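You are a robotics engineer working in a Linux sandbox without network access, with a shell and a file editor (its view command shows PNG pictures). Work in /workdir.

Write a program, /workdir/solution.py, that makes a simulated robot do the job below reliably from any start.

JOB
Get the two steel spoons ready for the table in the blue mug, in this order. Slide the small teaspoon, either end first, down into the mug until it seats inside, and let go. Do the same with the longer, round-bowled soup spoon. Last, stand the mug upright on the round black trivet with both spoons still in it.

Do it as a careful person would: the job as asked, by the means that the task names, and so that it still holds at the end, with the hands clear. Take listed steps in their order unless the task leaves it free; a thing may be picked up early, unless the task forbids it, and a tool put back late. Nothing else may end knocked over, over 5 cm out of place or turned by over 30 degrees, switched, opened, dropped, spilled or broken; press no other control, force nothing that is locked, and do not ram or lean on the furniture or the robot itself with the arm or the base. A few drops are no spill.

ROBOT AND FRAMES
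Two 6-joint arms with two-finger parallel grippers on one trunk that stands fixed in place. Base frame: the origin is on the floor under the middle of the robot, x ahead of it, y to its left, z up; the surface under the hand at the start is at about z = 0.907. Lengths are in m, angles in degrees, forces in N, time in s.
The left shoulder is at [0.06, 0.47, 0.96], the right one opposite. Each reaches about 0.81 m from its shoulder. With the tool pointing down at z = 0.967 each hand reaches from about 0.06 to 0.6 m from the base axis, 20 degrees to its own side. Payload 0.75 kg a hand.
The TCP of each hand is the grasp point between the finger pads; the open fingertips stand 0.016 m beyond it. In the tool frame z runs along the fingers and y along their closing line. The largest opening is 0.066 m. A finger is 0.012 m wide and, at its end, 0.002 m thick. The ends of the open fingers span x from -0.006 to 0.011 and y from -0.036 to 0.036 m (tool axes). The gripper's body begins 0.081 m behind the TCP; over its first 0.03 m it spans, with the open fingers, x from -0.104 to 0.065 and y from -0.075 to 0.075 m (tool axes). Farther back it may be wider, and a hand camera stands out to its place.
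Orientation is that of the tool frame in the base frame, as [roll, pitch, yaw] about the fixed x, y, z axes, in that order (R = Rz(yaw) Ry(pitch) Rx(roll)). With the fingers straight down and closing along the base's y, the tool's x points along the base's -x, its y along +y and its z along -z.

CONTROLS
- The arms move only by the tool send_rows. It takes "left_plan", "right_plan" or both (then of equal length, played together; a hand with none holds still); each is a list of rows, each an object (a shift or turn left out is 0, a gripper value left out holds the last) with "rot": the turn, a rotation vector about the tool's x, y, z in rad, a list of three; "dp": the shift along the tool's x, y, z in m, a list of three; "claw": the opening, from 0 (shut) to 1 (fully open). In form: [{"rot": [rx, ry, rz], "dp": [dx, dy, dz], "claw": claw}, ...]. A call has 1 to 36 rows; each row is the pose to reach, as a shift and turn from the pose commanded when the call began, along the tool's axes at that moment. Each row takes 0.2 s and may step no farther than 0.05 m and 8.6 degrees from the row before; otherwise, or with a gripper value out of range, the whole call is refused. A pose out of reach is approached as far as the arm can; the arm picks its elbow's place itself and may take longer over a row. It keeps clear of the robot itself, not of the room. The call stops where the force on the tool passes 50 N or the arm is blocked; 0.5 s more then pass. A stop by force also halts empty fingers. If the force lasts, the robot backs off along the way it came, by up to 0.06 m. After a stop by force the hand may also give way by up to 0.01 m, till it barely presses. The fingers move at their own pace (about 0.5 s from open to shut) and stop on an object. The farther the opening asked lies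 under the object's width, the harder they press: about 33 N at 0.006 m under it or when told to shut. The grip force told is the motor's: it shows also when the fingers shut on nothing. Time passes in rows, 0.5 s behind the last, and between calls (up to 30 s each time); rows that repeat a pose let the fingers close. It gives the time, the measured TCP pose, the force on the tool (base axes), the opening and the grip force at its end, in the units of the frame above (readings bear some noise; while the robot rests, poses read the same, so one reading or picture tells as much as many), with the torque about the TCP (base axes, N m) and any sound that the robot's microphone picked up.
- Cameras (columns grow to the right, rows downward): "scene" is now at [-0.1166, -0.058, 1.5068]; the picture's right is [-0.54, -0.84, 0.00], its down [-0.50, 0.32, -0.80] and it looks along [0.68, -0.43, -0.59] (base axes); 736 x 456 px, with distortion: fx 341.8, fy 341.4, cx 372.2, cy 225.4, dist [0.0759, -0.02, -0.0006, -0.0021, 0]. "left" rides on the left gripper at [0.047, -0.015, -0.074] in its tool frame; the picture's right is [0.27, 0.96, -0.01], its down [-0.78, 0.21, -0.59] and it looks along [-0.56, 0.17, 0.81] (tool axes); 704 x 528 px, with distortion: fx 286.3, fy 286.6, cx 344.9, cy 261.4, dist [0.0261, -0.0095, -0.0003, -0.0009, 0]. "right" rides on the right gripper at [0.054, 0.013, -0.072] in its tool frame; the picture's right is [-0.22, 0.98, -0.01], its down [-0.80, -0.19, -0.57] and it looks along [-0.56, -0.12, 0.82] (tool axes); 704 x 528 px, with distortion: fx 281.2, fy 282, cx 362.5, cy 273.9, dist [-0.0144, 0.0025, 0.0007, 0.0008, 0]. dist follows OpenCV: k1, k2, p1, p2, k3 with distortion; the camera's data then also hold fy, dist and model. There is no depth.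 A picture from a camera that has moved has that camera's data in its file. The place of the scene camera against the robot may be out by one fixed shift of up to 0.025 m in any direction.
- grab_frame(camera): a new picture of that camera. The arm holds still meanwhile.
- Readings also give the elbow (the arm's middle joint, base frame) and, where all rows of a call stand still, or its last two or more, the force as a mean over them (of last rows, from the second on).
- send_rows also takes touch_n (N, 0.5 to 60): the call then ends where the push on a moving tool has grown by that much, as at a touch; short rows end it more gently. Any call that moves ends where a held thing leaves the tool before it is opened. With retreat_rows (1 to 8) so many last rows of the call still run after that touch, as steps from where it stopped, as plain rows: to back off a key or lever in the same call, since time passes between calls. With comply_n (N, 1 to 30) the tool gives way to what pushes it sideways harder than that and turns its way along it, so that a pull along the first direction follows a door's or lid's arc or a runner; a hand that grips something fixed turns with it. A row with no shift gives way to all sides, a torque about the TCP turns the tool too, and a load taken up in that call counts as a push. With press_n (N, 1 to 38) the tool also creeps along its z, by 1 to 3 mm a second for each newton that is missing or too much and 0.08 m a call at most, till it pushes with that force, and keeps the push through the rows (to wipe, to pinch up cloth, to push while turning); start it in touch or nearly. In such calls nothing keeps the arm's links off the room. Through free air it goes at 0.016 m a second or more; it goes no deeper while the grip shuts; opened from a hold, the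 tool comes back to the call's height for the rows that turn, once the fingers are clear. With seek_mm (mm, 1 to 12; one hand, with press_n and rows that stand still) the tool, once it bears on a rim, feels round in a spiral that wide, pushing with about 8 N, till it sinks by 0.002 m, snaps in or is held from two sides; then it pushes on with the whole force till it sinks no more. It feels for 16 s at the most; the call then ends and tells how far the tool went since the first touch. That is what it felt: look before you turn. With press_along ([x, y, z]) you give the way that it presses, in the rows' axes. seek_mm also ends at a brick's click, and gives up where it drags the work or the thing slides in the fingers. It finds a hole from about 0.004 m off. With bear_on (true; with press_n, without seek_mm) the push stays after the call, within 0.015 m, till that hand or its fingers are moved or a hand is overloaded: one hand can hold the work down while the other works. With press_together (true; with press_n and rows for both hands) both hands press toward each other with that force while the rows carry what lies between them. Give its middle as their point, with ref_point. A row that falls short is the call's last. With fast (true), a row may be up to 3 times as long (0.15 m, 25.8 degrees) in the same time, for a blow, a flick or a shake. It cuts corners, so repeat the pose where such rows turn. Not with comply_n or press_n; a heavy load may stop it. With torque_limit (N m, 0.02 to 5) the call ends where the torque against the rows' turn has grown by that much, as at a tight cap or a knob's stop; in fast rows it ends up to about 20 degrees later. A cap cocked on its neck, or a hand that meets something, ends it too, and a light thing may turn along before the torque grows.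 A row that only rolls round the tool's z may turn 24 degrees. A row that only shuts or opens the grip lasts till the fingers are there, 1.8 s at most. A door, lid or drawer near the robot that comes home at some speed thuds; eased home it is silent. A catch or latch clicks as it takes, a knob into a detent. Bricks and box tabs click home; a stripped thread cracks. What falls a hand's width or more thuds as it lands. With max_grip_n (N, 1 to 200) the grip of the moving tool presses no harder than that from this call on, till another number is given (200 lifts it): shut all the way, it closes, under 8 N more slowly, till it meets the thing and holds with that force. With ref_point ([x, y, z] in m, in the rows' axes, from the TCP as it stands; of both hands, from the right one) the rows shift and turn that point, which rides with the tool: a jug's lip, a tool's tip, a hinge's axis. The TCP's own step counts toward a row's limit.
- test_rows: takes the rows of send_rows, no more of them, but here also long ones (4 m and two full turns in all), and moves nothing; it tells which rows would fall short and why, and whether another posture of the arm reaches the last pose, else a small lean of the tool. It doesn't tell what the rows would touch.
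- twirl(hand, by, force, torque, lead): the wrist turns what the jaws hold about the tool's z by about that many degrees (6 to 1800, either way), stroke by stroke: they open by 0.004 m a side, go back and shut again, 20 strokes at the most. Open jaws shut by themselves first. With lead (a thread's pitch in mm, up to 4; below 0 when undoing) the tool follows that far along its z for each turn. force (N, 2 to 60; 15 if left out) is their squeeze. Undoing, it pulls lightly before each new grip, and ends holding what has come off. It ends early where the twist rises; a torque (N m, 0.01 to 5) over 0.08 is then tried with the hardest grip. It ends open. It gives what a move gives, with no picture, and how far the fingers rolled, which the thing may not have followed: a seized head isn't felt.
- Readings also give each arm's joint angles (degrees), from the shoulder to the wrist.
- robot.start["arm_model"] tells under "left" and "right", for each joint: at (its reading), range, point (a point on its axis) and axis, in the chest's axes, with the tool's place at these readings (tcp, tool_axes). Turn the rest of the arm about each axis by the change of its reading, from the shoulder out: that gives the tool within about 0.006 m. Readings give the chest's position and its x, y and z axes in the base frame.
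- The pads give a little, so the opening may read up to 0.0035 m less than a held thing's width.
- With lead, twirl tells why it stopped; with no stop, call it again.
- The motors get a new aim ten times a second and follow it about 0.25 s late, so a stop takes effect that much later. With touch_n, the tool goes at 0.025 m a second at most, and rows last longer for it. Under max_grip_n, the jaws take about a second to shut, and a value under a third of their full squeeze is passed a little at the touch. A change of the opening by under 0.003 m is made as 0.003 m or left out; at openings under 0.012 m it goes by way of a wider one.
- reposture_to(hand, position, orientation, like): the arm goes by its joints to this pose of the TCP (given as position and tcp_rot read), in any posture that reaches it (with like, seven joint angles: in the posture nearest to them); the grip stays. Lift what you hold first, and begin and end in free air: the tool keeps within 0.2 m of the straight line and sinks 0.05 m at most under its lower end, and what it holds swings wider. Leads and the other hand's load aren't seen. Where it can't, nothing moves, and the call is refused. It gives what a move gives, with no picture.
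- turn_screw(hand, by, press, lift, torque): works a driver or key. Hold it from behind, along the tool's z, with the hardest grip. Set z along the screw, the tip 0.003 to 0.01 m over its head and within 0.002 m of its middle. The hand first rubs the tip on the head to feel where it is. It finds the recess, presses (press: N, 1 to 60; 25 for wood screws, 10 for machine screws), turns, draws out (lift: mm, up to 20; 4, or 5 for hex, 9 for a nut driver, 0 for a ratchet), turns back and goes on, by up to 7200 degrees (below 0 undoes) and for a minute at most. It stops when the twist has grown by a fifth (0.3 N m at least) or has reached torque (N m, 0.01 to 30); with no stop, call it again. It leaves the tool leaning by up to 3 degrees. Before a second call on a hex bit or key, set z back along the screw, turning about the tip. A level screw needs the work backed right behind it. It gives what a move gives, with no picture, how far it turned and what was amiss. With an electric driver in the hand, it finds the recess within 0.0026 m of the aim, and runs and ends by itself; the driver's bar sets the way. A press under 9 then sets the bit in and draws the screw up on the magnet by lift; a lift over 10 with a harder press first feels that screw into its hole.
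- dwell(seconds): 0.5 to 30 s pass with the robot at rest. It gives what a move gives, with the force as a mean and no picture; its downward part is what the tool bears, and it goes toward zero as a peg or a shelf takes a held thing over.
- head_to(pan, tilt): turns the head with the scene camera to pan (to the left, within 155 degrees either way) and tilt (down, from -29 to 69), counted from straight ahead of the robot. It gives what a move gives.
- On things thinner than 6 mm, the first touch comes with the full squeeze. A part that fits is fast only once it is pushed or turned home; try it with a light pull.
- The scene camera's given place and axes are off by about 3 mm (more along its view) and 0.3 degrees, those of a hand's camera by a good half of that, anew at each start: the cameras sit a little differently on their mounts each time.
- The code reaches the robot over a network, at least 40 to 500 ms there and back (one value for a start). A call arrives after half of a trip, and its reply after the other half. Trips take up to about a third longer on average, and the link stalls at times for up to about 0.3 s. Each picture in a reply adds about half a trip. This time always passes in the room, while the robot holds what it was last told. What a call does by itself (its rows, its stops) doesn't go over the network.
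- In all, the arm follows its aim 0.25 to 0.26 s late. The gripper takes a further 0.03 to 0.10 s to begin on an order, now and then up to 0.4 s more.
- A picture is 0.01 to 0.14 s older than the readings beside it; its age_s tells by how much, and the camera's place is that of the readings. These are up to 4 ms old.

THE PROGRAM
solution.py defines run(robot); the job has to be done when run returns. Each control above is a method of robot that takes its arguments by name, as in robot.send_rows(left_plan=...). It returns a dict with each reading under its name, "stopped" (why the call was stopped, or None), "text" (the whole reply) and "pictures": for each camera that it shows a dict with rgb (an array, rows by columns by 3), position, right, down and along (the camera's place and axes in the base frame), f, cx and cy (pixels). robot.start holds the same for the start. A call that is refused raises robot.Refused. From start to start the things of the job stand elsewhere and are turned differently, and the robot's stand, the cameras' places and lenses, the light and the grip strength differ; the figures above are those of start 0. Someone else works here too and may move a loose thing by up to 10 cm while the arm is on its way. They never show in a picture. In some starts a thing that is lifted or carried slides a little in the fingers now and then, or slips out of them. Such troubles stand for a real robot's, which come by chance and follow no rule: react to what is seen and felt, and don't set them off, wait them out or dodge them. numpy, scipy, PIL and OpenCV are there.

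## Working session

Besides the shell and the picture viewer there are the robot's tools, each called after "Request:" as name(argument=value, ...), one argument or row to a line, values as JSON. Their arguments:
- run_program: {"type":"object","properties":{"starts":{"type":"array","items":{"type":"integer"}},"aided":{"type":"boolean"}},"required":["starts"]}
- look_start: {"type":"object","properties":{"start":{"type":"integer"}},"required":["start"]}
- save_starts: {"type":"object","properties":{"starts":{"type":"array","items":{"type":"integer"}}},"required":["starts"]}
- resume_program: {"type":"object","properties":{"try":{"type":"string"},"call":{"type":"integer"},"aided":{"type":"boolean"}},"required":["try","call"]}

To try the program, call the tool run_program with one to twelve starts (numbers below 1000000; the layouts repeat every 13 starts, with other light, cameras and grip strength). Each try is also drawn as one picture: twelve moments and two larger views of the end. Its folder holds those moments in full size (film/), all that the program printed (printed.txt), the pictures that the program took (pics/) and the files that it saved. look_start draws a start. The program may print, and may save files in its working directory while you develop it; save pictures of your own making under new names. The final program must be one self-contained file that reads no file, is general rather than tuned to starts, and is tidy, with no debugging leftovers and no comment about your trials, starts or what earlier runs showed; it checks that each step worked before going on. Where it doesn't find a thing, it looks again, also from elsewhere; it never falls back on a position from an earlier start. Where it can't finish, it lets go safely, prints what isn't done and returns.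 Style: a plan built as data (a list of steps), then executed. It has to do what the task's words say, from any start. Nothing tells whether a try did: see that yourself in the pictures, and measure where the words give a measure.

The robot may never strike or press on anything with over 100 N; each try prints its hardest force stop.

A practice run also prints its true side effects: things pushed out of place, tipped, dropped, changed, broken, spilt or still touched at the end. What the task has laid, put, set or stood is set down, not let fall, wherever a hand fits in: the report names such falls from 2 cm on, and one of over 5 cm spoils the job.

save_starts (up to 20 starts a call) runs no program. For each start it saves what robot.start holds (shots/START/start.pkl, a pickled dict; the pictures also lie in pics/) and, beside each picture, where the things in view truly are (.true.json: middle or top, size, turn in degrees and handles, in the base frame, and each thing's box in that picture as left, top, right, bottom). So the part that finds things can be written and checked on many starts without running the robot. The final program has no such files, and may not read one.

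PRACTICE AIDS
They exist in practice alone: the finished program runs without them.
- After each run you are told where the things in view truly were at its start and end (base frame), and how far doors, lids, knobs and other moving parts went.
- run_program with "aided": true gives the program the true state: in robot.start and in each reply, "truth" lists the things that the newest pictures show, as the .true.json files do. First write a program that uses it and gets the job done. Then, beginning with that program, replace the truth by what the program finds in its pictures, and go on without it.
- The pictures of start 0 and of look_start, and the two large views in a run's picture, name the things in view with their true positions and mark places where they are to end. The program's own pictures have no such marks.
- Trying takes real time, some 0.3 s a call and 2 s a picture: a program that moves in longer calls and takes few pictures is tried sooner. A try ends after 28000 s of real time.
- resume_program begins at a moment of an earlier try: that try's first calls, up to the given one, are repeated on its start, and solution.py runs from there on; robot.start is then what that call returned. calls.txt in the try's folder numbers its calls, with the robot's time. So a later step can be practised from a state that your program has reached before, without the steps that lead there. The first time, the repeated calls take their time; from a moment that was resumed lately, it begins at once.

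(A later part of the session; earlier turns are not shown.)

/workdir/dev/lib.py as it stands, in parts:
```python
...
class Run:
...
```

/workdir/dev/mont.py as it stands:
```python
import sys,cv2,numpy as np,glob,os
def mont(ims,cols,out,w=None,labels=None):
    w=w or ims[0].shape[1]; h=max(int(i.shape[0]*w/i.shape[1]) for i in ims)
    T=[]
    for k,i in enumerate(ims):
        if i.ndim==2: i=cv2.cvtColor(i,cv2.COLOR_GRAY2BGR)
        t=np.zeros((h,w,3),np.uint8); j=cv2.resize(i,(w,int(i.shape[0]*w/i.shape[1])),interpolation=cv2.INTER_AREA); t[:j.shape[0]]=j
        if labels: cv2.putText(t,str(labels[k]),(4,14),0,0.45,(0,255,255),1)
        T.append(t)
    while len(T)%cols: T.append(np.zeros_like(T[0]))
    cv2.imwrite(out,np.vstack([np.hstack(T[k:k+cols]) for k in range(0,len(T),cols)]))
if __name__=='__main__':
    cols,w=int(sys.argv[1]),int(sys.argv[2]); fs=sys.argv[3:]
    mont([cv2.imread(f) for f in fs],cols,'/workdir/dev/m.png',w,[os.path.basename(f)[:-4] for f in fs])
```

```bash
cd /workdir; cat src/70_job.py src/90_run.py dev/rec.py
```

```text
# ---------------------------------------------------------------------------------------------- keeping track of things

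ROUGH_LEVEL = 0.907

# Poses to look from: the arm's swing, the wrist's reach and height, and the tool's turn aside and roll, in degrees.
LOOKOUTS = [(-35, 0.22, 0.47, 20, 0), (-35, 0.28, 0.45, 0, 70), (0, 0.12, 0.5, -25, 20), (35, 0.2, 0.48, 0, 70),
            (35, 0.28, 0.45, -20, 0), (30, 0.2, 0.47, 0, -70), (0, 0.3, 0.46, 25, -10), (-25, 0.18, 0.48, 0, -70)]


class Observer:
    """The robot as it looks at the scene.

    `sightings` holds each camera's view from its resting pose, and the mug as it shows there.
    """

    def __init__(self, robot):
        self.link = Link(robot)
        self.arms = {hand: Arm(self.link, hand) for hand in SIDE}
        self.cameras = {hand: HandCamera(arm) for hand, arm in self.arms.items()}
        self.head_shift = np.zeros(3)
        self.scene = None
        self.sightings = {}

    def look(self, camera):
        if camera in SIDE:
            return self.cameras[camera].look()
        view = View(self.link.call("grab_frame", camera=camera)["pictures"][camera])
        view.place += self.head_shift
        return view

    def rest_joints(self, hand):
        """Out of the way, with the camera on the mug."""
        target = self.scene.mug.mouth if self.scene else np.array([0.5, 0.0, ROUGH_LEVEL])
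        return looking(hand, -15 * DEG * SIDE[hand], 0.15, 0.47, target)

    def swing_to(self, hand, joints):
        """Go straight to these joint angles, high over the counter."""
        self.arms[hand].follow(np.linspace(self.arms[hand].joints, joints, 40), 0.2)
        self.link.call("dwell", seconds=0.5)

    def face_mug(self):
        """Turn the head till the mug shows, and then toward the mug."""
        for pan in (0, -30, 30):
            self.link.call("head_to", pan=pan, tilt=42)
            view = self.look("scene")
            mug = find_mug(view, Mug(ROUGH_LEVEL * UP))
            if mug:
                self.link.call("head_to", pan=float(bearing(mug.foot - view.place - [0, 0.05, 0]) / DEG), tilt=42)
                return mug
        raise Trouble("the blue mug is not to be seen")

    def look_around(self, hand, target):
        """Views of the counter from many poses of one arm, which is calibrated by them."""
        views, mirror = [], -SIDE[hand] * DEG
        ahead = bearing(target - shoulder(hand))
        poses = [looking(hand, ahead + swing * mirror, reach, height, target, aside * mirror, roll * mirror)
                 for swing, reach, height, aside, roll in LOOKOUTS]
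        for joints in poses + [self.rest_joints(hand)]:
            self.swing_to(hand, joints)
            views.append(self.look(hand))
        self.cameras[hand].calibrate(views)
        return views

    def survey(self):
        """Look from many sides, and find the counter and everything on it."""
        for hand in SIDE:
            self.swing_to(hand, self.rest_joints(hand))
        mug = self.face_mug()
        target = np.array([0.68, mug.foot[1] - 0.1, ROUGH_LEVEL + 0.02])
        views = [view for hand in SIDE for view in self.look_around(hand, target)]
        head = self.look("scene")
        mug = measure_mug(views, find_mug(head, mug) or mug)
        by_head = mug and sighted_mug(head, mug, 0.06)
        if not by_head:
            raise Trouble("the cameras do not agree about the mug")
        self.head_shift += mug.foot - by_head.foot
        head.place += mug.foot - by_head.foot
        level = mug.foot[2]
        trivets = list(filter(None, (find_trivet(view, level) for view in views[1::2] + [head])))
        if not trivets:
            raise Trouble("the trivet is not to be seen")
        trivet = Trivet(np.median([seen.top for seen in trivets], axis=0), np.median([seen.radius for seen in trivets]))
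        spoons = find_spoons(views, level)
        movable = [(mug.foot, 0.1), (trivet.top, trivet.radius + 0.025)]
        movable += [(spoon.middle, spoon.length / 2 + 0.02) for spoon in spoons.values()]
        self.scene = Scene(level, mug, trivet, Counter(views + [head], level, movable), {}, self.scene.standing if self.scene else {})
        keep('survey', self)  #DEV
        for hand in SIDE:
            self.swing_to(hand, self.rest_joints(hand))
        self.observe(spoons.values())

    def observe(self, also_seen=()):
        """With both arms at rest, see where everything is now."""
        scene, self.sightings = self.scene, {}
        views = {camera: self.look(camera) for camera in ("scene", "right", "left")}
        self.trivet_has_moved(views.values())
        mug = scene.mug
        for reach in (0.45, 0.05):
            sightings = {camera: (view, sighted_mug(view, mug, reach)) for camera, view in views.items()}
            clear = [(view, seen) for view, seen in sightings.values() if seen]
            if not clear:
                return
            mug = replace(mug, foot=scene.resting(clear[0][1].foot))
        mug.handle = 5 * DEG * np.argmax(sum(find_handle(view, seen) for view, seen in clear))
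        scene.mug, self.sightings = mug, sightings
        scene.lying = find_spoons(views.values(), scene.level, also_seen)
        for kind, spoon in scene.lying.items():
            if spoon.likeness > 0.72:
                scene.standing.pop(kind, None)
        note('observe', scene.mug, scene.trivet.top, scene.lying.values())  #DEV
        keep('observe', self, {c: s[1] for c, s in self.sightings.items()})  #DEV

    def trivet_has_moved(self, views):
        """Follow the trivet by the first of the views that shows it."""
        scene, known = self.scene, self.scene.trivet.top
        seen = next(filter(None, (find_trivet(view, scene.level, known[:2] - 0.12, known[:2] + 0.12) for view in views)), None)
        if not seen or length(seen.top - known) < 0.018:
            return False
        scene.trivet.top = seen.top
        note('trivet moved', seen, known)  #DEV
        return True

    def mug_has_moved(self, busy_hand):
        """Follow the mug by the cameras that have stood still since it was observed."""
        shifts = []
        for camera, (_, before) in self.sightings.items():
            seen = camera != busy_hand and before and sighted_mug(self.look(camera), before, 0.13)
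            if seen:
                shifts.append(seen.foot - before.foot)
        note('watch', shifts)  #DEV
        shift = min(shifts, key=length, default=np.zeros(3))
        if length(shift) < 0.004:
            return False
        for mug in [self.scene.mug] + [seen for _, seen in self.sightings.values() if seen]:
            mug.foot = mug.foot + shift
        return True

    def mug_from_close_by(self, hand):
        known = self.scene.mug
        like = replace(known, foot=self.scene.resting(known.foot))
        seen = sighted_mug(self.look(hand), like, 0.13, level_doubt=0.005) or sighted_mug(self.look("scene"), like, 0.13)
        note('follow', seen)  #DEV
        if seen:
            self.scene.mug = seen
        if not seen or length(seen.foot - known.foot) > 0.03:
            raise Trouble("the mug is no longer where it was")
        return seen

    def spoon_from_close_by(self, hand, spoon):
        seen = refit_spoon(self.look(hand), spoon)
        note('refit', seen)  #DEV
        if seen.likeness < 0.24:
            raise Trouble(f"the {spoon.kind.name} is no longer where it was")
        self.scene.lying[spoon.kind] = seen
        return seen

    def knows_all(self):
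        return bool(self.sightings) and all(kind in self.scene.lying or kind in self.scene.standing for kind in SPOONS)

    def mug_is_handy(self):
        """Whether the hands that fetch the spoons and serve the trivet reach the mug well, or as well as can be."""
        scene = self.scene
        for_trivet = self.mug_is_on_trivet() or length((scene.mug.foot - shoulder(nearer_hand(scene.trivet.top)))[:2]) < 0.69
        for_spoons = all(insertion_cost(scene, spoon, nearer_hand(spoon.middle)) < 6 or self.spoon_is_handy(kind)
                         for kind, spoon in scene.lying.items())
        return (for_trivet and for_spoons) or length(handy_places(scene)[0] - scene.mug.foot).min() < 0.015

    def spoon_is_handy(self, kind):
        return self.spoon_is_in_mug(kind) or choose_spoon_grip(self.scene, self.scene.lying[kind])[0] < 5.5

    def spoon_is_in_mug(self, kind):
        return bool(self.sightings) and kind in self.scene.standing

    def mug_is_on_trivet(self):
        return bool(self.sightings) and length(self.scene.mug.foot - self.scene.trivet.top) < 0.032


# ---------------------------------------------------------------------------------------------- the plan

@dataclass
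class Step:
    """A goal with its check, the action that reaches it and the tries left. Some steps only ease the ones after them."""
    goal: str
    is_done: callable
    action: callable
    about: tuple = ()
    tries: int = 6
    needed: bool = True


def build_plan():
    plan = [Step("find the mug, the trivet and both spoons", Worker.knows_all, Worker.survey),
            Step("bring the mug within easy reach", Worker.mug_is_handy, Worker.bring_mug_near, needed=False)]
    for kind in SPOONS:
        plan += [Step(f"lay the {kind.name} ready to hand", Worker.spoon_is_handy, Worker.bring_spoon_near, (kind,), needed=False),
                 Step(f"seat the {kind.name} in the mug", Worker.spoon_is_in_mug, Worker.put_in_mug, (kind,), tries=8)]
    return plan + [Step("stand the mug on the trivet", Worker.mug_is_on_trivet, Worker.stand_mug_on_trivet)]


def execute(plan, worker):
    """Keep trying the first step that is not done, till all are or a needed one has no tries left."""
    while True:
        step = next((step for step in plan if (step.needed or step.tries) and not step.is_done(worker, *step.about)), None)
        if not step or not step.tries:
            return
        step.tries -= 1
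        note('STEP', step.goal)  #DEV
        try:
            step.action(worker, *step.about)
        except Trouble as trouble:
            print(f"While trying to {step.goal}: {trouble}")
            note('TROUBLE', trouble)  #DEV
            worker.recover()


def run(robot):
    plan, worker = build_plan(), Worker(robot)
    try:
        execute(plan, worker)
    except Trouble as trouble:
        print(f"Stopping: {trouble}")
    undone = [step.goal for step in plan if step.needed and not step.is_done(worker, *step.about)]
    print("Not done: " + "; ".join(undone) if undone else "Both spoons are in the mug, and the mug stands on the trivet.")


# ---- development recorder
import pickle as _pk, traceback as _tb, time as _time
_real_run = run
class _Rec:
    def __init__(s, robot):
        s._r = robot; s.start = robot.start; s.Refused = robot.Refused; s.log = []; s.truth = {}
        s._note('start', {}, robot.start)
    def _note(s, name, kw, r):
        d = {k: v for k, v in r.items() if k not in ('pictures', 'text')}
        d['pictures'] = {c: {k: v for k, v in p.items() if k != 'rgb'} for c, p in r.get('pictures', {}).items()}
        d['tail'] = r.get('text', '').split('head pan')[-1][22:]
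        for t in r.get('truth') or []: s.truth[t['name']] = t
        if 'truth' in d: d['truth'] = [t for t in d['truth'] if t['name'] in ('mug', 'trivet', 'teaspoon', 'soup spoon')]
        where = '/'.join(f.name for f in _tb.extract_stack() if f.filename == _real_run.__code__.co_filename and f.name not in ('run', 'call', 'f', '_note', 'send'))
        s.log.append((name, kw, d, where))
    def __getattr__(s, name):
        def f(**kw):
            r = getattr(s._r, name)(**kw); s._note(name, kw, r); return r
        return f
_REC = None
_NOTES = []
def note(*a):
    import re
    t = ' '.join(str(x) for x in a)
    t = re.sub(r"SpoonKind\(name='(\w+)[^)]*\)", r'\1', t); t = re.sub(r'np\.(float64|int64|float32)|array|dict_values', '', t); t = re.sub(r'(\.\d{3})\d+', r'\1', t)
    _NOTES.append((len(_REC.log), (t,)))
_KEPT = []
def _plain(o):
    import dataclasses, copy
    if dataclasses.is_dataclass(o): return {'_c': type(o).__name__, **{f.name: _plain(getattr(o, f.name)) for f in dataclasses.fields(o) if f.name != 'counter'}}
    if isinstance(o, dict): return {'_d': [(_plain(k), _plain(v)) for k, v in o.items()]}
    if isinstance(o, tuple): return ()
    return copy.deepcopy(o)
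def keep(tag, job, *more):
    _KEPT.append(dict(n=len(_REC.log) - 1, tag=tag, scene=_plain(job.scene), offsets={h: a.offsets.copy() for h, a in job.arms.items()}, shift=job.head_shift.copy(), more=[_plain(m) for m in more]))
def run(robot):
    global _REC
    np.set_printoptions(precision=4, suppress=True, linewidth=200)
    _REC = _Rec(robot)
    try:
        _real_run(_REC)
    finally:
        _pk.dump(_REC.log, open('log.pkl', 'wb'))
        _pk.dump(_KEPT, open('kept.pkl', 'wb'))
        with open('notes.txt', 'w') as f:
            for n, a in _NOTES: print(n - 1, *a, file=f)
```

```bash
cd /workdir; cat src/80_act.py
```

```text
# ---------------------------------------------------------------------------------------------- handling things

class Worker(Observer):
    """The robot as it handles the spoons and the mug."""

    def travel(self, hand, goal, balls=OPEN_JAW_BALLS, extra_cost=lambda joints: 0, speed=0.15):
        arm = self.arms[hand]
        arm.follow(route(arm.joints, goal, lambda joints: self.scene.cost(hand, joints, balls) + extra_cost(joints)), speed)

    def check_hold(self, hand, name):
        if not 0.003 < self.arms[hand].opening < 0.013:
            raise Trouble(f"the {name} is not firmly in the fingers")

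    def step_back(self):
        """Take the empty hands up and away to their resting poses, and see how things stand."""
        for hand, arm in sorted(self.arms.items(), key=lambda item: item[1].pose[0][2]):
            if arm.opening < 0.018:
                arm.set_jaws(0.028)
            clear = self.scene.mug.mouth[2] + 0.05 if self.scene.mug_gap(arm.pose[0]) < 0.03 else self.scene.level + 0.07
            if arm.pose[0][2] < clear:
                arm.creep(at_height(arm.pose[0], clear))
            if abs(arm.joints - self.rest_joints(hand)).max() > 5 * DEG:
                self.travel(hand, self.rest_joints(hand), speed=0.2)
            if arm.opening < FULL_OPENING - 0.003:
                arm.set_jaws(FULL_OPENING)
        self.observe()

    def recover(self):
        """After a mishap, set down on the counter whatever a hand may still hold, and step back."""
        for hand, arm in self.arms.items():
            try:
                if arm.load and isinstance(arm.load[0], Mug):
                    self.set_mug_down(hand, handy_places)
                elif arm.load:
                    self.lay_down(hand)
            except Trouble:
                if arm.load:
                    arm.sink(self.scene.level, np.inf, 0.004, 8)
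                    arm.let_go(0.028)
        if self.scene:
            self.step_back()

    # ------------------------------------------------------------------ the spoons

    def pick_up(self, spoon, grip):
        """Feel for the counter on either side of the handle, shut the jaws and lift. Returns the level that was felt."""
        scene, hand, arm = self.scene, grip.hand, self.arms[grip.hand]
        place, rot = grip.on_counter(spoon)
        self.travel(hand, backward(hand, hover_over(place, rot, 0.09), rot))
        spoon = self.spoon_from_close_by(hand, spoon)
        place, rot = grip.on_counter(spoon)
        arm.settle(hover_over(place, rot, 0.04), rot, 0.004)
        spoon = self.spoon_from_close_by(hand, spoon)
        place, rot = grip.on_counter(spoon)
        arm.set_jaws(0.036)
        arm.settle(place + 0.014 * UP, rot, 0.004)
        arm.sink(place[2] - 0.014, place[2] + 0.01)
        if not -0.014 < arm.pose[0][2] - place[2] < 0.012:
            raise Trouble(f"the fingers did not find the counter beside the {spoon.kind.name}")
        spoon.tip[2] += arm.pose[0][2] - place[2]
        note('level', arm.pose[0][2] - place[2])  #DEV
        seen = refit_spoon(self.look(hand), spoon)
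        note('last', seen)  #DEV
        spoon = seen if seen.likeness > 0.4 else spoon
        scene.missed += (grip,)
        arm.set_jaws(0)
        self.check_hold(hand, spoon.kind.name)
        ahead = (arm.pose[0] - grip.on_counter(spoon)[0]) @ heading(spoon.yaw)
        arm.load = spoon, replace(grip, back=grip.back - ahead, skew=0.0)
        del scene.lying[spoon.kind]
        arm.settle(hover_over(*arm.pose, 0.04), rot, 0.01)
        self.check_hold(hand, spoon.kind.name)
        scene.missed = ()
        return spoon.tip[2]

    def carry_spoon(self, hand, place, rot):
        """Carry the held spoon to a pose of the tool, low and over the counter."""
        spoon, grip = self.arms[hand].load
        backs = np.linspace(0.1, 0.95, 5)
        centres = (spoon.length * spoon.kind.solid(np.column_stack([backs, 0 * backs])) - grip.offset(spoon)) @ grip.axes
        balls = np.column_stack([centres, [0.022, 0.016, 0.012, 0.012, 0.012]])

        def exposure(joints):
            middle = carried(*forward(hand, joints), centres[1:2])[..., 0, :]
            near_edge = np.minimum(pinch(middle[..., 0] - self.scene.counter.front, 0.09, 0.0), 5)
            return ((middle[..., 2] - self.scene.level) / 0.2)**2 + 0.3 * near_edge

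        self.travel(hand, backward(hand, place, rot), balls, exposure, 0.12)

    def lay_down(self, hand):
        """Lay the held spoon on a free spot of the counter from which it is easy to take."""
        arm = self.arms[hand]
        spoon, grip = arm.load
        place, rot = grip.on_counter(choose_lay_down(self.scene, spoon, grip))
        self.carry_spoon(hand, place + 0.04 * UP, rot)
        arm.settle(place + 0.016 * UP, rot, 0.005)
        arm.sink(place[2] - 0.01, place[2] + 0.012, patience=5)
        arm.let_go(0.036)

    def bring_spoon_near(self, kind):
        cost, grip = choose_fetching_grip(self.scene, self.scene.lying[kind])
        note('fetch', cost, grip)  #DEV
        if cost > 2 * TOO_COSTLY:
            raise Trouble(f"the {kind.name} is out of reach")
        self.pick_up(self.scene.lying[kind], grip)
        self.lay_down(grip.hand)
        self.step_back()

    def hold_over_mug(self, hand):
        """Bring the held spoon's bowl just over the mug's mouth. Returns its lean and the tool's pose that seats it."""
        spoon, grip = self.arms[hand].load
        for _ in range(4):
            cost, lean, slant = choose_insertion(self.scene, spoon, grip)
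            note('insertion', cost, lean / DEG, slant / DEG)  #DEV
            if cost > 2 * TOO_COSTLY:
                raise Trouble(f"the mug cannot be reached with the {spoon.kind.name} as it is held")
            (high, over, seated), rot = grip.at_mug(spoon, self.scene.mug, lean, slant)
            self.carry_spoon(hand, high, rot)
            self.check_hold(hand, spoon.kind.name)
            if self.mug_has_moved(hand):
                continue
            self.arms[hand].settle(over, rot, 0.003)
            self.check_hold(hand, spoon.kind.name)
            keep('over', self, spoon, grip, lean, slant); self.dev = spoon, grip, lean, slant  #DEV
            if not self.mug_has_moved(hand):
                return lean, seated, rot
        raise Trouble("the mug does not keep still")

    def lower_into_mug(self, hand, seated, rot):
        """Slide the held spoon down till it meets the mug's floor. If it sticks on the way, draw it out again."""
        arm = self.arms[hand]
        over, spare = arm.pose[0], np.clip(arm.load[1].back - self.scene.mug.height, 0.006, 0.03)
        try:
            arm.creep(seated + 0.012 * UP, rot, 0.016)
            arm.sink(seated[2] - spare, seated[2] + 0.015, patience=4)
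            if arm.pose[0][2] > seated[2] + 0.025:
                raise Trouble("the spoon does not go down into the mug")
        except Trouble:
            if arm.load:
                arm.settle(over + 0.03 * UP, rot, 0.01)
            raise

    def seat_spoon(self, hand):
        """Seat the held spoon in the mug, let go and step back."""
        arm = self.arms[hand]
        lean, seated, rot = self.hold_over_mug(hand)
        self.lower_into_mug(hand, seated, rot)
        note("seated", arm.pose[0] - seated); keep('seated', self, *self.dev)  #DEV
        self.scene.standing[arm.load[0].kind] = lean
        arm.let_go(0.021)
        arm.creep(arm.pose[0] - 0.05 * rot[:, 2] + 0.035 * UP, rot)
        self.step_back()

    def put_in_mug(self, kind):
        scene, before = self.scene, self.sightings.values()
        scene.kept_free = rim_to_keep_free(scene)
        spoon = scene.lying[kind]
        cost, grip = choose_spoon_grip(scene, spoon)
        note('grip', cost, grip)  #DEV
        if cost > 1.5 * TOO_COSTLY:
            raise Trouble(f"no grip gets the {kind.name} from where it lies into the mug")
        by_own_camera = self.sightings[grip.hand][1]
        felt_level = self.pick_up(spoon, grip)
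        scene.mug.foot = (by_own_camera or scene.mug).foot + (felt_level - scene.level) * UP
        try:
            self.seat_spoon(grip.hand)
        except Trouble as trouble:
            print(f"With the {kind.name} in hand: {trouble}")
            note('TROUBLE', trouble)  #DEV
            self.recover()
        self.check_seated(spoon, before)

    def check_seated(self, spoon, before):
        """See that the spoon's handle now stands out of the mug, or that a spoon let go in it lies nowhere around."""
        kind = spoon.kind
        clearness, lean = find_new_handle(before, self.sightings.values(), 0.85 * spoon.length - self.scene.mug.height + 0.003)
        note('handle', clearness, lean / DEG)  #DEV
        if kind not in self.scene.lying and (clearness < 0.22 or kind not in self.scene.standing):
            self.survey()
        lying, standing = self.scene.lying, self.scene.standing
        if clearness < 0.22 and kind in lying:
            standing.pop(kind, None)
        elif clearness > 0.3 and kind not in lying and abs(wrapped(lean - standing.get(kind, lean))) < 45 * DEG:
            standing[kind] = lean
        if kind not in standing:
            raise Trouble(f"the {kind.name} is not in the mug")

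    # ------------------------------------------------------------------ the mug

    def take_mug(self, hand, places):
        """Pinch the mug's rim with a grip that also serves to set it down at one of these places."""
        arm = self.arms[hand]
        cost, grip = choose_mug_grip(self.scene, hand, *places(self.scene))
        note('mug grip', cost, grip)  #DEV
        if cost > 2 * TOO_COSTLY:
            raise Trouble("the mug cannot be taken where it stands")
        place, rot = grip.pose(self.scene.mug)
        self.travel(hand, backward(hand, hover_over(place, rot, 0.09), rot))
        place, rot = grip.pose(self.mug_from_close_by(hand))
        arm.settle(hover_over(place, rot, 0.035), rot, 0.003, tries=2)
        place, rot = grip.pose(self.mug_from_close_by(hand))
        arm.set_jaws(0.028)
        arm.settle(hover_over(place, rot, 0.03), rot, 0.003)
        arm.creep(place, rot, 0.016)
        arm.settle(place, rot, 0.003, tries=2)
        keep('rim', self, grip)  #DEV
        if length(arm.pose[0] - place) > 0.008:
            raise Trouble("the fingers did not get down over the mug's rim")
        arm.set_jaws(0)
        self.check_hold(hand, "mug")
        arm.load = self.scene.mug, grip

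    def carry_mug(self, hand, goal, swing):
        """Carry the held mug upright to above a place, low over the counter and the trivet."""
        scene, arm = self.scene, self.arms[hand]
        mug, grip = arm.load
        swung = wrapped(bearing(arm.pose[1][:, 1]) - np.pi / 2 - grip.azimuth)
        start = mug.foot + arm.pose[0] - grip.pose(mug, swung)[0]
        level = scene.level + mug.foot[2] - scene.resting(mug.foot)[2]
        for share in np.linspace(0, 1, int(max(length(goal - start) / 0.03, abs(swing - swung) / (12 * DEG))) + 2):
            foot = start + share * (goal - start)
            to_trivet = length((foot - scene.trivet.top)[:2]) - scene.trivet.radius - mug.radius
            foot[2] = level + 0.028 + np.interp(to_trivet, [0.03, 0.06], [Trivet.HEIGHT, 0])
            place, rot = grip.pose(replace(mug, foot=foot), swung + share * (swing - swung))
            arm.settle(place, rot, 0.009 if share < 1 else 0.005, 0.06)
            if arm.opening < 0.002:
                arm.load = None
                raise Trouble("the mug has slipped out of the fingers")

    def set_mug_down(self, hand, places):
        """Stand the held mug at the best of these places."""
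        scene, arm = self.scene, self.arms[hand]
        mug, grip = arm.load
        for _ in range(3):
            _, foot, swing = choose_set_down(scene, grip, *places(scene))
            self.carry_mug(hand, foot, swing)
            keep('above', self, grip)  #DEV
            if not self.trivet_has_moved(self.look(camera) for camera in ("scene", *SIDE) if camera != hand):
                break
        place, rot = grip.pose(replace(mug, foot=foot), swing)
        arm.sink(place[2] - 0.025, place[2] + 0.018, 0.004, 5)
        note("down", arm.pose[0] - place); keep('down', self, grip)  #DEV
        arm.let_go(0.028)
        scene.mug = replace(mug, foot=foot, handle=mug.handle + swing)
        scene.standing = {kind: lean + swing for kind, lean in scene.standing.items()}
        arm.creep(hover_over(*arm.pose, 0.035), step=0.008)
        arm.settle(hover_over(place, rot, 0.1), rot, 0.01)

    def move_mug(self, hand, places):
        self.take_mug(hand, places)
        self.set_mug_down(hand, places)
        self.step_back()

    def bring_mug_near(self):
        self.move_mug(nearer_hand(self.scene.mug.foot), handy_places)

    def stand_mug_on_trivet(self):
        self.move_mug(nearer_hand(self.scene.trivet.top), trivet_places)
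```

```bash
cd /workdir; cat dev/lib.py dev/ed.py dev/jm.py dev/tr.py dev/gr.py dev/ev.py dev/nt.sh dev/mc.py; ls runs | tr '\n' ' '; df -h /workdir | tail -1; du -sh runs
```

```text
import sys,glob,pickle,os,json,types
sys.path.insert(0,'/workdir/dev')
import numpy as np, cv2
from mont import mont
np.set_printoptions(precision=3,suppress=True,linewidth=200)
def load_src():
    m=types.ModuleType('sol'); sys.modules['sol']=m
    src=''.join(open(f).read() for f in sorted(glob.glob('/workdir/src/*.py')))
    open('/tmp/sol_all.py','w').write(src)
    exec(compile(src,'/tmp/sol_all.py','exec'),m.__dict__); return m
S=load_src()
def load(run):
    """log entries (name,kw,reply,where,readings); pictures get 'file'"""
    L=pickle.load(open(run+'/log.pkl','rb')); files={c:sorted(glob.glob(f'{run}/pics/*_{c}.png'),key=lambda f:int(os.path.basename(f).split('_')[0])) for c in('left','right','scene')}
    out=[]; rd={}
    for name,kw,r,where in L:
        for c,p in r['pictures'].items(): p['file']=files[c].pop(0) if files[c] else None
        rd={**rd,**r}; out.append((name,kw,r,where,rd))
    return out
def pic(p): return {**p,'rgb':cv2.imread(p['file'])[...,::-1].copy()}
class FakeLink:
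    def __init__(s,rd): s.readings=rd
def truth0(st):
    T={t['name']:t for t in json.load(open(f'/workdir/shots/{st%13}/pics/000_scene.true.json'))['things']}
    return T
def mugc(t):
    y=np.radians(t['yaw']); L,W,H=t['size']; c=np.array(t['centre'])-np.array([np.cos(y),np.sin(y),0])*(L-W)/2; c[2]=t['foot_top_z'][0]; return c
def startno(run): return int(run.rstrip('/').split('start')[-1].split('_')[0])
def unplain(o):
    if isinstance(o,dict) and '_c' in o: return getattr(S,o['_c'])(**({'counter':None} if o['_c']=='Scene' else {}),**{k:unplain(v) for k,v in o.items() if k!='_c' and k in getattr(S,o['_c']).__dataclass_fields__}) if o['_c']!='SpoonKind' else {'teaspoon':S.TEASPOON,'soup spoon':S.SOUP_SPOON}[o['name']]
    if isinstance(o,dict) and '_d' in o: return {unplain(k):unplain(v) for k,v in o['_d']}
    return o
class Run:
    def __init__(s,run):
        s.dir=run if run.startswith('/') else '/workdir/runs/'+run; s.name=os.path.basename(s.dir); s.L=load(s.dir)
        try: s.K=pickle.load(open(s.dir+'/kept.pkl','rb'))
        except Exception: s.K=[]
        for k in s.K: k['scene']=unplain(k['scene']); k['more']=[unplain(m) for m in k['more']]
        s.link=FakeLink(s.L[0][4]); s.link.robot=types.SimpleNamespace(start={'pictures':{c:pic(p) for c,p in s.L[0][2]['pictures'].items()}})
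        s.arms={h:S.Arm(s.link,h) for h in S.SIDE}; s.cams={h:S.HandCamera(a) for h,a in s.arms.items()}
        if s.K:
            for h,a in s.arms.items(): a.offsets=s.K[0]['offsets'][h]
    def at(s,n): s.link.readings=s.L[n][4]; return s
    def truth(s,n,name,fresh=False):
        for m in range(n%len(s.L),-1,-1):
            for t in s.L[m][2].get('truth') or []:
                if t['name']==name: return t
            if fresh: return None
    def cam(s,n): return next(iter(s.L[n][2]['pictures']),None)
    def view(s,n):
        s.at(n); c=s.cam(n); p=pic(s.L[n][2]['pictures'][c])
        if c!='scene': return s.cams[c].view_of(p)
        v=S.View(p)
        if s.K: v.place+=s.K[0]['shift']
        return v
    def tags(s,tag): return [k for k in s.K if k['tag']==tag]
    def after(s,n):
        out=[]
        while n+1<len(s.L) and s.L[n+1][0]=='grab_frame': n+=1; out.append(n)
        return out
def runs(*pats): return [Run(r) for p in pats for r in sorted(glob.glob('/workdir/runs/'+p+('' if 'start' in p else '_*')),key=startno) if os.path.exists(r+'/kept.pkl')]
def bgr(v): return (255*(v.rgb[...,::-1]/255)**0.75).astype(np.uint8).copy()
def crop(v,c,half,size=200,im=None,pts=()):
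    u=v.pixels(np.array(c,float)); r=half/v.pixel_size(np.array(c,float)); k=2*r/size
    o=cv2.warpAffine(bgr(v) if im is None else im,np.array([[k,0,u[0]-r],[0,k,u[1]-r]]),(size,size),flags=cv2.WARP_INVERSE_MAP|cv2.INTER_CUBIC)
    for P,col in pts:
        for q in (v.pixels(np.array(P).reshape(-1,3))-(u-r))/k: cv2.circle(o,(int(round(q[0])),int(round(q[1]))),1,col,-1)
    return o
def edit(name,*pairs):
    p='/workdir/src/'+name; s=open(p).read()
    for a,b in zip(pairs[::2],pairs[1::2]):
        if isinstance(a,tuple):
            assert s.count(a[0])==1,(s.count(a[0]),a[0]); i=s.index(a[0]); j=s.index(a[1],i+1) if a[1] else len(s); s=s[:i]+b+s[j:]
        else:
            assert s.count(a)==1,(s.count(a),a); s=s.replace(a,b)
    open(p,'w').write(s)
from lib import *
from scipy.spatial.transform import Rotation as Ro
def track(R,h):
    """per call: n, commanded joint rows, measured joints"""
    R.at(0); p,rot=R.arms[h].read_pose(); out=[]
    for n,(nm,kw,r,w,rd) in enumerate(R.L):
        if h+'_plan' not in kw: continue
        rows=kw[h+'_plan']; P=np.array([p]+[p+rot@np.array(x.get('dp',[0,0,0])) for x in rows]); Q=np.array([rot]+[rot@Ro.from_rotvec(x.get('rot',[0,0,0])).as_matrix() for x in rows])
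        R.at(n); pm,rm=R.arms[h].read_pose()
        out.append(dict(n=n,qc=S.backward(h,P,Q),qm=S.backward(h,pm,rm),pc=P[-1],pm=pm,w=w,stop=r['stopped'],F=np.array(rd[h+'_contact_force']),T=np.array(rd[h+'_wrist_torque']),t=rd['clock'],dt=rd['clock']-R.L[n-1][4]['clock']))
        p,rot=(pm,rm) if r['stopped'] else (P[-1],Q[-1])
    return out
if __name__=='__main__':
    R=Run(sys.argv[1]); T=track(R,sys.argv[2]); prev=None
    np.set_printoptions(precision=2,formatter={'float':lambda x:f'{x:5.2f}'})
    for e in T:
        if int(sys.argv[3])<=e['n']<int(sys.argv[4]): print(e['n'],e['w'].split('/')[-3:][0][:6].ljust(6),len(e['qc'])-1,'dc',np.degrees(e['qc'][-1]-e['qc'][0])[[0,1,2,4]],'dm',np.degrees(e['qm']-prev['qm'])[[0,1,2,4]],'err',np.degrees(e['qm']-e['qc'][-1])[[0,1,2,4]],'ez%.0f z%.0f F%.0f'%((e['pm']-e['pc'])[2]*1000,e['pm'][2]*1000,e['F'][2]))
        prev=e
from lib import *
def trace(R,a,b,name):
    for n in range(a,min(b,len(R.L))):
        nm,kw,r,w,rd=R.L[n]
        if nm!='send_rows': continue
        h='left' if 'left_plan' in kw else 'right'; R.at(n); p,rot=R.arms[h].pose; t=R.truth(n,name,True)
        print(n,w.split('/')[-3:][0][:10],len(kw[h+'_plan']),'%.0f'%rd['clock'],(p*1000).round().astype(int),'tilt%.1f'%np.degrees(np.arccos(-rot[2,2])),'w%.1f'%(rd[h+'_grip_width']*1000),t and ((np.array(t['centre'])*1000).round().astype(int).tolist(),round(t['foot_top_z'][0]*1000),t['yaw'],t.get('tilt')),r['stopped'] or '',r['tail'][:60].strip())
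if __name__=='__main__':
    trace(Run(sys.argv[1]),int(sys.argv[2]),int(sys.argv[3]),sys.argv[4])
from lib import *
# every spoon grasp: lift of the fingers before shutting, offsets, result, later roll
for R in runs(*sys.argv[1:]):
    for n,(nm,kw,r,w,rd) in enumerate(R.L):
        for h in S.SIDE:
            if kw.get(h+'_plan',[{}])[0].get('claw')==0 and 'pick_up' in w:
                p,rot=R.at(n).arms[h].pose; t=min((R.truth(n-1,x) for x in('teaspoon','soup spoon')),key=lambda t:np.linalg.norm(p-t['centre']))
                y=np.radians(t['yaw']); d=p-t['centre']; z=[R.L[i][4][h+'_position'][2] for i in range(n-22,n+1)]
                later=[]
                for i in range(n+1,n+14):
                    if R.L[i][4][h+'_grip_width']>0.015: break
                    if R.L[i][0]=='send_rows': later.append(f"{R.L[i][4][h+'_grip_width']*1000:.1f}")
                later=[a for a,b in zip(later,[None]+later) if a!=b]
                print(f"{R.name[1:3]}.{R.name[9:]:3s}{n:4d} {h[0]} {t['name'][:3]} r{S.length((p-S.shoulder(h))[:2]):.2f} tool{np.degrees(np.arccos(-rot[2,2]))*np.sign(rot[:,2]@S.heading(y)):4.0f} sh{.5-d@S.heading(y)/t['size'][0]:.2f} lat{d@S.heading(y+np.pi/2)*1000:3.0f} skew{np.degrees(np.arcsin(rot[:,1]@S.heading(y))):3.0f} ytilt{np.degrees(np.arcsin(rot[2,1])):4.1f} up{(z[-2]-min(z))*1000:.1f}>{(z[-1]-min(z))*1000:.1f} tilt{t['tilt']}>{R.truth(n,t['name'])['tilt']}>{R.truth(n+1,t['name'])['tilt']} w{rd[h+'_grip_width']*1000:.1f} F{rd[h+'_grip_force']:.0f} then",*later)
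"""moves of things that the hand did not make, and slips in the hand"""
from lib import *
def spoonname(R,n):
    nm=None
    for l in open(R.dir+'/notes.txt'):
        a=l.split(' ',2)
        if a[0].isdigit() and int(a[0])<=n and a[1]=='STEP': nm='teaspoon' if 'teaspoon' in a[2] else 'soup spoon' if 'soup' in a[2] else None
    return nm
def events(R):
    last={}; out=[]
    for n,(nm,kw,r,w,rd) in enumerate(R.L):
        R.at(n); poses={h:a.pose for h,a in R.arms.items()}
        for t in r.get('truth') or []:
            c=np.array(t['centre']); held=None
            for h,(p,rot) in poses.items():
                if 0.0012<rd[h+'_grip_width']<0.016 and np.linalg.norm(c-p)<0.1 and (('move_mug' in w or 'set_mug_down' in w)==(t['name']=='mug')) and t['name']!='trivet' and not (t['name']!='mug' and t['tilt']>40 and t['name']!=spoonname(R,n)): held=h
            loc=(c-poses[held][0])@poses[held][1] if held else None
            if t['name'] in last:
                c0,h0,l0,t0,n0=last[t['name']]
                if held and h0==held:
                    if np.linalg.norm(loc-l0)>0.006 and np.linalg.norm(c-c0)>0.002: out.append(f"{n} {w.split('/')[-3:][0]}: {t['name']} slid {((loc-l0)*1000).round()} ")
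                elif np.linalg.norm(c-c0)>0.009 and not (t['tilt']>40 and t0['tilt']>40 and 'mug' in w):
                    out.append(f"{n0}-{n} {'/'.join(w.split('/')[-3:-1])}: {t['name']} {'LEFT' if h0 else 'moved'} {((c-c0)*1000).round()} yaw {t0['yaw']:.0f}>{t['yaw']:.0f} tilt {t0['tilt']}>{t['tilt']}")
            last[t['name']]=(c,held,loc,t,n)
        if r.get('stopped'): out.append(f"{n} {'/'.join(w.split('/')[-3:-1])}: {r['stopped'][:70]}")
    return out
if __name__=='__main__':
    for R in runs(*sys.argv[1:]):
        print(R.name); [print('   ',e) for e in events(R)]
#!/bin/sh
sed -E 's/Spoon\(kind=//g; s/radius=[^,]*, height=[^,]*, //; s/[()]//g; s/  +/ /g; s/likeness/lk/g; s/length/L/g' /workdir/runs/$1/notes.txt | cut -c1-${2:-210}
from lib import *
# mug carries: opening, depth of fingertips under the rim, tilt, clearance
for R in runs(*sys.argv[1:]):
    line=''; lvl=R.truth(0,'mug')['foot_top_z'][0]
    for n,(nm,kw,r,w,rd) in enumerate(R.L):
        if nm!='send_rows': continue
        h='left' if 'left_plan' in kw else 'right'
        t=R.truth(n,'mug',True)
        if ('move_mug' in w or 'set_mug_down' in w) and 0.0<=rd[h+'_grip_width']<0.014 and t and 'sink' not in w and 'ease' not in w:
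            p,rot=R.at(n).arms[h].pose
            if not line: line=f"{R.name[1:3]}.{R.name[9:]} {n} t{np.degrees(np.arccos(-rot[2,2])):.0f} F{rd[h+'_grip_force']:.0f}:"; d0=p[2]-t['centre'][2]; line+=f" dep{(t['centre'][2]+t['size'][2]/2-(p+0.016*rot[:,2])[2])*1000:.0f}"
            line+=f" {rd[h+'_grip_width']*1000:.1f}/{(p[2]-t['centre'][2]-d0)*1000:.0f}/{t['tilt']}/{(t['foot_top_z'][0]-lvl)*1000:.0f}"
        elif line: print(line); line=''
002_start3 003_start4 004_start2 004_start4 004_start7 005_start19 005_start2 005_start7 005_start8 006_start2 006_start8 007_start18 007_start8 009_start1 010_start10 010_start11 010_start12 010_start13 010_start16 010_start2 010_start4 010_start5 010_start6 010_start7 010_start8 010_start9 011_start10 011_start4 011_start7 012_start0 012_start1 012_start11 012_start12 012_start2 012_start3 012_start4 012_start5 012_start6 012_start7 012_start8 012_start9 013_start8 014_start8 015_start6 016_start6 017_start8 018_start0 018_start10 018_start12 018_start2 018_start5 018_start6 018_start8 018_start9 019_start12 019_start27 019_start29 019_start30 019_start31 019_start33 019_start34 019_start37 /dev/vda        252G  3.2G   79G   4% /
1.7G	runs
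```

```bash
cd /workdir/dev; ./nt.sh 019_start37 150 | head -50; python3 ev.py 019_start37
```

```text
0 STEP find the mug, the trivet and both spoons
69 observe Mugfoot=[0.583, 0.004, 0.918], handle=2.181 [ 0.597 -0.197 0.936] [teaspoon, tip=[0.285, 0.12 , 0.918], yaw=2.670, L=0.151, lk=0.906, soup,
69 STEP bring the mug within easy reach
69 mug grip 3.957 MugGriphand='left', azimuth=-0.977, tilt=0.785, side=-1
71 follow Mugfoot=[0.585, 0.003, 0.920], handle=2.181
74 follow Mugfoot=[0.583, 0.004, 0.921], handle=2.181
87 TROUBLE stopped in row 4 left hand: the force on the tool passed its limit at 50 N the readings are from after the stop; the commanded pose is now 
101 observe Mugfoot=[ 0.469, -0.071, 0.918], handle=1.919 [ 0.597 -0.197 0.936] [teaspoon, tip=[0.285, 0.114 , 0.918], yaw=2.687, L=0.150, lk=0.881, s
101 STEP seat the teaspoon in the mug
101 grip 5.298 SpoonGriphand='left', back=0.109, tilt=0.0, roll=0.0, skew=0.087
103 refit teaspoon, tip=[0.279, 0.123, 0.918], yaw=2.662, L=0.150, lk=0.563
106 refit teaspoon, tip=[0.280, 0.122, 0.918], yaw=2.668, L=0.150, lk=0.536
125 level 0.000
126 last teaspoon, tip=[0.279, 0.122, 0.918], yaw=2.665, L=0.150, lk=0.531
129 insertion 3.760 -20.0 8.0
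132 watch [[-0.001 , -0.000, -0. ], [ 0.000, 0. , -0. ]]
137 watch [[ 0.000, -0.000, -0. ], [ 0.000, 0.000, -0. ]]
169 seated [ 0.002 -0.001 0.002]
182 observe Mugfoot=[ 0.467, -0.068, 0.918], handle=1.919 [ 0.597 -0.197 0.936] [soup, tip=[ 0.574 , -0.414, 0.918], yaw=-0.529, L=0.193, lk=0.817]
182 handle 0.554 -23.999
182 STEP seat the soup spoon in the mug
182 grip 0.193 SpoonGriphand='right', back=0.117, tilt=0.174, roll=0.0, skew=0.0
184 refit soup, tip=[ 0.576 , -0.417, 0.918], yaw=-0.559, L=0.193, lk=0.499
186 refit soup, tip=[ 0.572, -0.415, 0.918], yaw=-0.554, L=0.193, lk=0.477
202 level -0.002
203 last soup, tip=[ 0.571, -0.415, 0.916], yaw=-0.538, L=0.193, lk=0.430
206 insertion 0.054 10.0 22.0
210 watch [[-0.000, 0. , 0. ], [-0., -0., 0.]]
214 watch [[-0.000, 0.000, -0. ], [-0.000, 0.000, 0. ]]
249 seated [-0.000 -0.000 -0.006]
263 observe Mugfoot=[ 0.466 , -0.077, 0.918], handle=1.832 [ 0.597 -0.197 0.936] []
263 handle 0.682 0.0
263 STEP stand the mug on the trivet
263 mug grip 0.752 MugGriphand='right', azimuth=-0.279, tilt=0.523, side=-1
266 follow Mugfoot=[ 0.465, -0.077 , 0.918], handle=1.832
269 follow Mugfoot=[ 0.47 , -0.074, 0.918 ], handle=1.832
299 down [0.002 0.001 0.002 ]
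313 observe Mugfoot=[ 0.596, -0.199, 0.936], handle=1.745 [ 0.597 -0.197 0.936] []
019_start37
    87 settle/slide: stopped in row 4 (left hand): the force on the tool passed its limit a
    89 settle/slide: stopped in row 4 (left hand): the force on the tool passed its limit a
    96-97 step_back/travel: mug moved [-75. -46.   0.] yaw 127>107 tilt 0>0
    249-250 seat_spoon/let_go: mug moved [ 9. -6.  0.] yaw 109>103 tilt 0>0
```

```bash
cd /workdir/dev; python3 jm.py 019_start37 left 69 100; python3 tr.py 019_start37 76 99 mug; python3 - <<'E'
from lib import *
R=Run('019_start37')
for n in range(76,92):
    rd=R.L[n][4]; print(n,R.L[n][0],rd['left_joint angles'],rd['left_contact_force'],rd['left_wrist_torque'])
E
```

```text
70 take_m 24 dc [-26.25 67.74 -48.07 -26.16] dm [-26.25 67.05 -46.74 -26.29] err [-0.04 -0.15  0.85  0.29] ez-5 z1104 F-11
72 settle 6 dc [-0.34  4.55  1.52 -6.56] dm [-0.35  5.17 -0.48 -5.57] err [-0.05  0.47 -1.16  1.27] ez-0 z1061 F2
73 settle 1 dc [ 0.01 -0.45  1.66 -0.82] dm [ 0.00  0.17  1.94 -1.36] err [-0.07  1.08 -0.88  0.73] ez-8 z1048 F9
75 move_m 3 dc [ 0.00  0.00  0.00  0.00] dm [-0.02 -0.13  0.73 -0.31] err [-0.09  0.96 -0.15  0.43] ez-12 z1045 F-5
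76 settle 1 dc [-0.02 -0.75  0.15 -0.05] dm [ 0.01  0.02 -0.46  0.44] err [-0.06  1.73 -0.77  0.92] ez-17 z1047 F-11
77 settle 1 dc [-0.02 -0.76  0.59 -0.48] dm [-0.00  0.08  0.88 -1.00] err [-0.04  2.57 -0.48  0.39] ez-28 z1042 F9
78 settle 2 dc [-0.02 -0.72 -0.52  0.63] dm [-0.01 -0.14 -0.27  0.88] err [-0.03  3.15 -0.23  0.64] ez-37 z1043 F-9
79 settle 1 dc [-0.01 -0.55 -0.28 -0.24] dm [-0.09 -0.35 -0.86  0.21] err [-0.10  3.34 -0.81  1.09] ez-37 z1053 F-1
80 creep  2 dc [-0.02  0.35  1.44 -1.83] dm [-0.05 -0.04  1.24 -1.99] err [-0.13  2.95 -1.01  0.93] ez-30 z1049 F9
81 creep  2 dc [-0.06  1.06  0.93 -1.23] dm [ 0.02  0.01  1.19 -1.47] err [-0.05  1.90 -0.76  0.70] ez-19 z1044 F9
82 creep  3 dc [-0.16  1.93  0.09 -0.99] dm [-0.18  0.21  0.57 -0.82] err [-0.07  0.18 -0.28  0.86] ez-3 z1039 F-5
83 settle 2 dc [ 0.02  1.94 -0.91  0.05] dm [-0.03  1.82 -0.30 -0.39] err [-0.12  0.06  0.34  0.42] ez-5 z1020 F-6
84 move_m 3 dc [ 0.00  0.00  0.00  0.00] dm [ 0.05  0.00  0.06 -0.09] err [-0.07  0.06  0.40  0.33] ez-5 z1020 F-0
85 settle 4 dc [-0.01  2.50 -10.56  7.91] dm [ 0.02  2.79 -9.82  7.59] err [-0.04  0.35  1.14  0.00] ez-13 z1042 F-14
86 settle 4 dc [-2.84 -5.39  8.07 -3.83] dm [-2.80 -1.49  5.78 -2.57] err [ 0.01  4.26 -1.14  1.27] ez-46 z1021 F5
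87 settle 5 dc [-0.04 -2.86  0.31 -0.34] dm [-0.09 -0.41  1.02 -0.92] err [-0.04  6.71 -0.44  0.70] ez-79 z1021 F7
88 settle 5 dc [-0.00 -0.64 -4.59  2.58] dm [ 0.02 -0.11 -4.40  3.07] err [ 0.02  0.52  0.18  0.48] ez-9 z1048 F-15
89 settle 4 dc [-2.91 -4.85  7.35 -4.06] dm [-1.40 -0.16  4.47 -2.13] err [ 1.53  5.21 -2.70  2.42] ez-47 z1021 F-14
90 sink   1 dc [ 0.00 -0.21  1.15 -0.94] dm [-0.03  0.18 -0.33 -0.01] err [-0.03  0.39 -1.49  0.93] ez4 z1021 F6
91 sink   1 dc [-0.00 -0.17  1.09 -0.90] dm [ 0.00 -0.18  0.91 -1.62] err [-0.03  0.38 -1.67  0.21] ez7 z1020 F15
92 ease_o 1 dc [ 0.00  0.12 -0.74  0.62] dm [-0.00 -0.06  0.11 -0.05] err [-0.03  0.21 -0.82 -0.46] ez5 z1020 F-2
93 ease_o 1 dc [ 0.00  0.15 -0.67  0.51] dm [-0.01  0.04 -0.34  0.80] err [-0.04  0.09 -0.49 -0.17] ez3 z1020 F-7
94 ease_o 1 dc [ 0.01  0.78 -1.84  1.05] dm [ 0.02  0.68 -1.59  1.53] err [-0.04 -0.01 -0.24  0.32] ez1 z1021 F-14
95 ease_o 1 dc [ 0.02  0.74 -1.05  0.31] dm [-0.04  0.34 -0.51 -0.06] err [-0.09 -0.42  0.31 -0.06] ez3 z1021 F-13
96 recove 3 dc [ 0.00  0.00  0.00  0.00] dm [ 0.04  0.04 -0.48  0.13] err [-0.05 -0.38 -0.17  0.07] ez5 z1023 F-10
97 step_b 26 dc [31.04 -75.92 48.59 31.26] dm [33.54 -76.23 49.60 30.82] err [ 2.45 -0.69  0.83 -0.36] ez1 z1282 F13
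98 recove 3 dc [ 0.00  0.00  0.00  0.00] dm [-0.25 -0.17  0.13  0.08] err [ 2.20 -0.86  0.96 -0.28] ez0 z1281 F14
76 settle 1 151 [ 545   -9 1042] tilt44.4 w28.1 ([574, 22, 969], 919, 129.0, 0)  
77 settle 1 152 [ 546  -10 1037] tilt44.4 w28.1 ([574, 22, 969], 919, 129.0, 0)  
78 settle 2 153 [ 545   -8 1039] tilt43.9 w28.1 ([574, 22, 969], 919, 129.0, 0)  
79 settle 1 155 [ 545   -9 1049] tilt44.9 w28.1 ([574, 22, 969], 919, 129.0, 0)  
80 creep 2 156 [ 547  -11 1045] tilt45.7 w28.1 ([574, 22, 969], 919, 129.0, 0)  
81 creep 2 157 [ 547  -14 1040] tilt46.2 w28.1 ([574, 22, 969], 919, 129.0, 0)  
82 creep 3 159 [ 548  -14 1034] tilt46.0 w28.1 ([574, 22, 969], 919, 129.0, 0)  
83 settle 2 160 [ 550  -17 1016] tilt45.0 w28.1 ([574, 22, 969], 919, 129.0, 0)  
84 move_mug 3 162 [ 550  -18 1016] tilt45.0 w6.3 ([572, 20, 969], 918, 128.0, 1)  
85 settle 4 163 [ 551  -18 1038] tilt44.3 w6.1 ([572, 20, 991], 939, 128.0, 1)  
86 settle 4 165 [ 528  -33 1017] tilt42.1 w6.0 ([550, 6, 971], 919, 127.0, 2)  
87 settle 5 166 [ 528  -34 1017] tilt42.4 w6.0 ([550, 5, 970], 918, 127.0, 1) stopped in row 4 (left hand): the force on the tool passed its limit at 50 N (the readings are from after the stop); the commanded pose is now the measured one tops so far: 1, the hardest at 50 N
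stopped in row 4 (left h
88 settle 5 168 [ 527  -33 1044] tilt43.9 w6.0 ([550, 4, 997], 946, 127.0, 1)  tops so far: 1, the hardest at 50 N
89 settle 4 170 [ 515  -41 1017] tilt41.5 w6.0 ([537, -2, 971], 918, 127.0, 2) stopped in row 4 (left hand): the force on the tool passed its limit at 50 N (the readings are from after the stop); the commanded pose is now the measured one tops so far: 2, the hardest at 50 N
stopped in row 4 (left h
90 sink 1 171 [ 516  -41 1017] tilt41.7 w6.0 ([538, -2, 971], 918, 127.0, 2)  tops so far: 2, the hardest at 50 N
91 sink 1 172 [ 518  -43 1016] tilt42.6 w6.0 ([540, -4, 970], 918, 127.0, 1)  tops so far: 2, the hardest at 50 N
92 ease_off 1 173 [ 517  -43 1016] tilt42.6 w6.0 ([540, -4, 970], 918, 127.0, 1)  tops so far: 2, the hardest at 50 N
93 ease_off 1 174 [ 516  -42 1016] tilt42.1 w6.0 ([539, -3, 971], 918, 127.0, 2)  tops so far: 2, the hardest at 50 N
94 ease_off 1 175 [ 516  -42 1017] tilt41.5 w6.0 ([538, -3, 971], 918, 127.0, 2)  tops so far: 2, the hardest at 50 N
95 ease_off 1 176 [ 517  -43 1016] tilt41.7 w6.0 ([539, -4, 971], 918, 127.0, 2)  tops so far: 2, the hardest at 50 N
96 recover 3 178 [ 518  -43 1019] tilt42.0 w27.9 ([540, -3, 969], 919, 127.0, 0)  tops so far: 2, the hardest at 50 N
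97 step_back 26 184 [ 295  335 1278] tilt43.2 w27.9 ([465, -49, 969], 919, 107.0, 0)  tops so far: 2, the hardest at 50 N
98 recover 3 186 [ 294  335 1277] tilt43.0 w66.0 ([465, -49, 969], 919, 107.0, 0)  tops so far: 2, the hardest at 50 N
76 send_rows [41.4, 43.5, 0.0, 36.7, 13.0, 56.4, -19.9] [-17.6, 15.6, -10.6] [-0.19, -0.38, 0.04]
77 send_rows [41.4, 43.6, 0.0, 37.6, 12.9, 55.4, -19.7] [28.3, -23.9, 8.6] [0.23, 0.39, -0.11]
78 send_rows [41.4, 43.5, 0.0, 37.2, 12.7, 56.3, -19.7] [-1.7, 0.6, -9.3] [-0.29, -0.35, 0.15]
79 send_rows [41.4, 43.2, 0.0, 36.3, 12.6, 56.5, -19.6] [12.0, -8.7, -1.0] [0.3, 0.23, -0.05]
80 send_rows [41.5, 43.1, 0.0, 37.7, 12.8, 54.5, -19.8] [31.0, -25.9, 9.4] [0.4, 0.25, -0.04]
81 send_rows [41.5, 43.1, 0.0, 38.8, 13.7, 53.1, -20.8] [21.1, -18.0, 8.6] [0.36, 0.25, -0.08]
82 send_rows [41.7, 43.4, 0.0, 39.3, 13.0, 52.3, -20.3] [-19.2, 17.2, -4.6] [0.17, 0.28, -0.09]
83 send_rows [41.7, 45.1, 0.0, 39.2, 13.4, 51.8, -20.9] [-24.8, 20.7, -6.5] [0.11, -0.04, 0.04]
84 send_rows [41.6, 45.1, 0.0, 39.1, 13.6, 51.7, -20.9] [-9.0, 7.7, -0.2] [0.23, 0.17, -0.02]
85 send_rows [41.6, 47.9, 0.0, 29.3, 12.4, 59.3, -18.6] [-29.4, 26.0, -13.7] [-0.45, -0.14, 0.02]
86 send_rows [44.4, 46.3, 0.0, 35.3, 10.4, 56.6, -16.3] [35.0, -32.3, 5.1] [0.16, 0.48, -0.1]
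87 send_rows [44.5, 46.1, 0.0, 35.9, 10.4, 56.0, -16.2] [11.9, -13.1, 7.4] [0.14, 0.22, -0.09]
88 send_rows [44.5, 45.9, 0.0, 31.6, 10.1, 59.0, -15.4] [-21.9, 20.8, -15.0] [-0.46, -0.2, 0.03]
89 send_rows [45.9, 45.7, 0.0, 36.3, 9.3, 56.6, -14.1] [-24.6, 24.2, -13.6] [-0.45, -0.22, 0.08]
90 send_rows [45.9, 45.9, 0.0, 36.0, 9.2, 56.6, -14.1] [7.8, -9.5, 5.5] [0.25, 0.38, -0.05]
91 send_rows [45.9, 45.7, 0.0, 36.9, 9.3, 55.0, -14.6] [23.7, -24.2, 15.3] [0.36, 0.19, -0.04]
```

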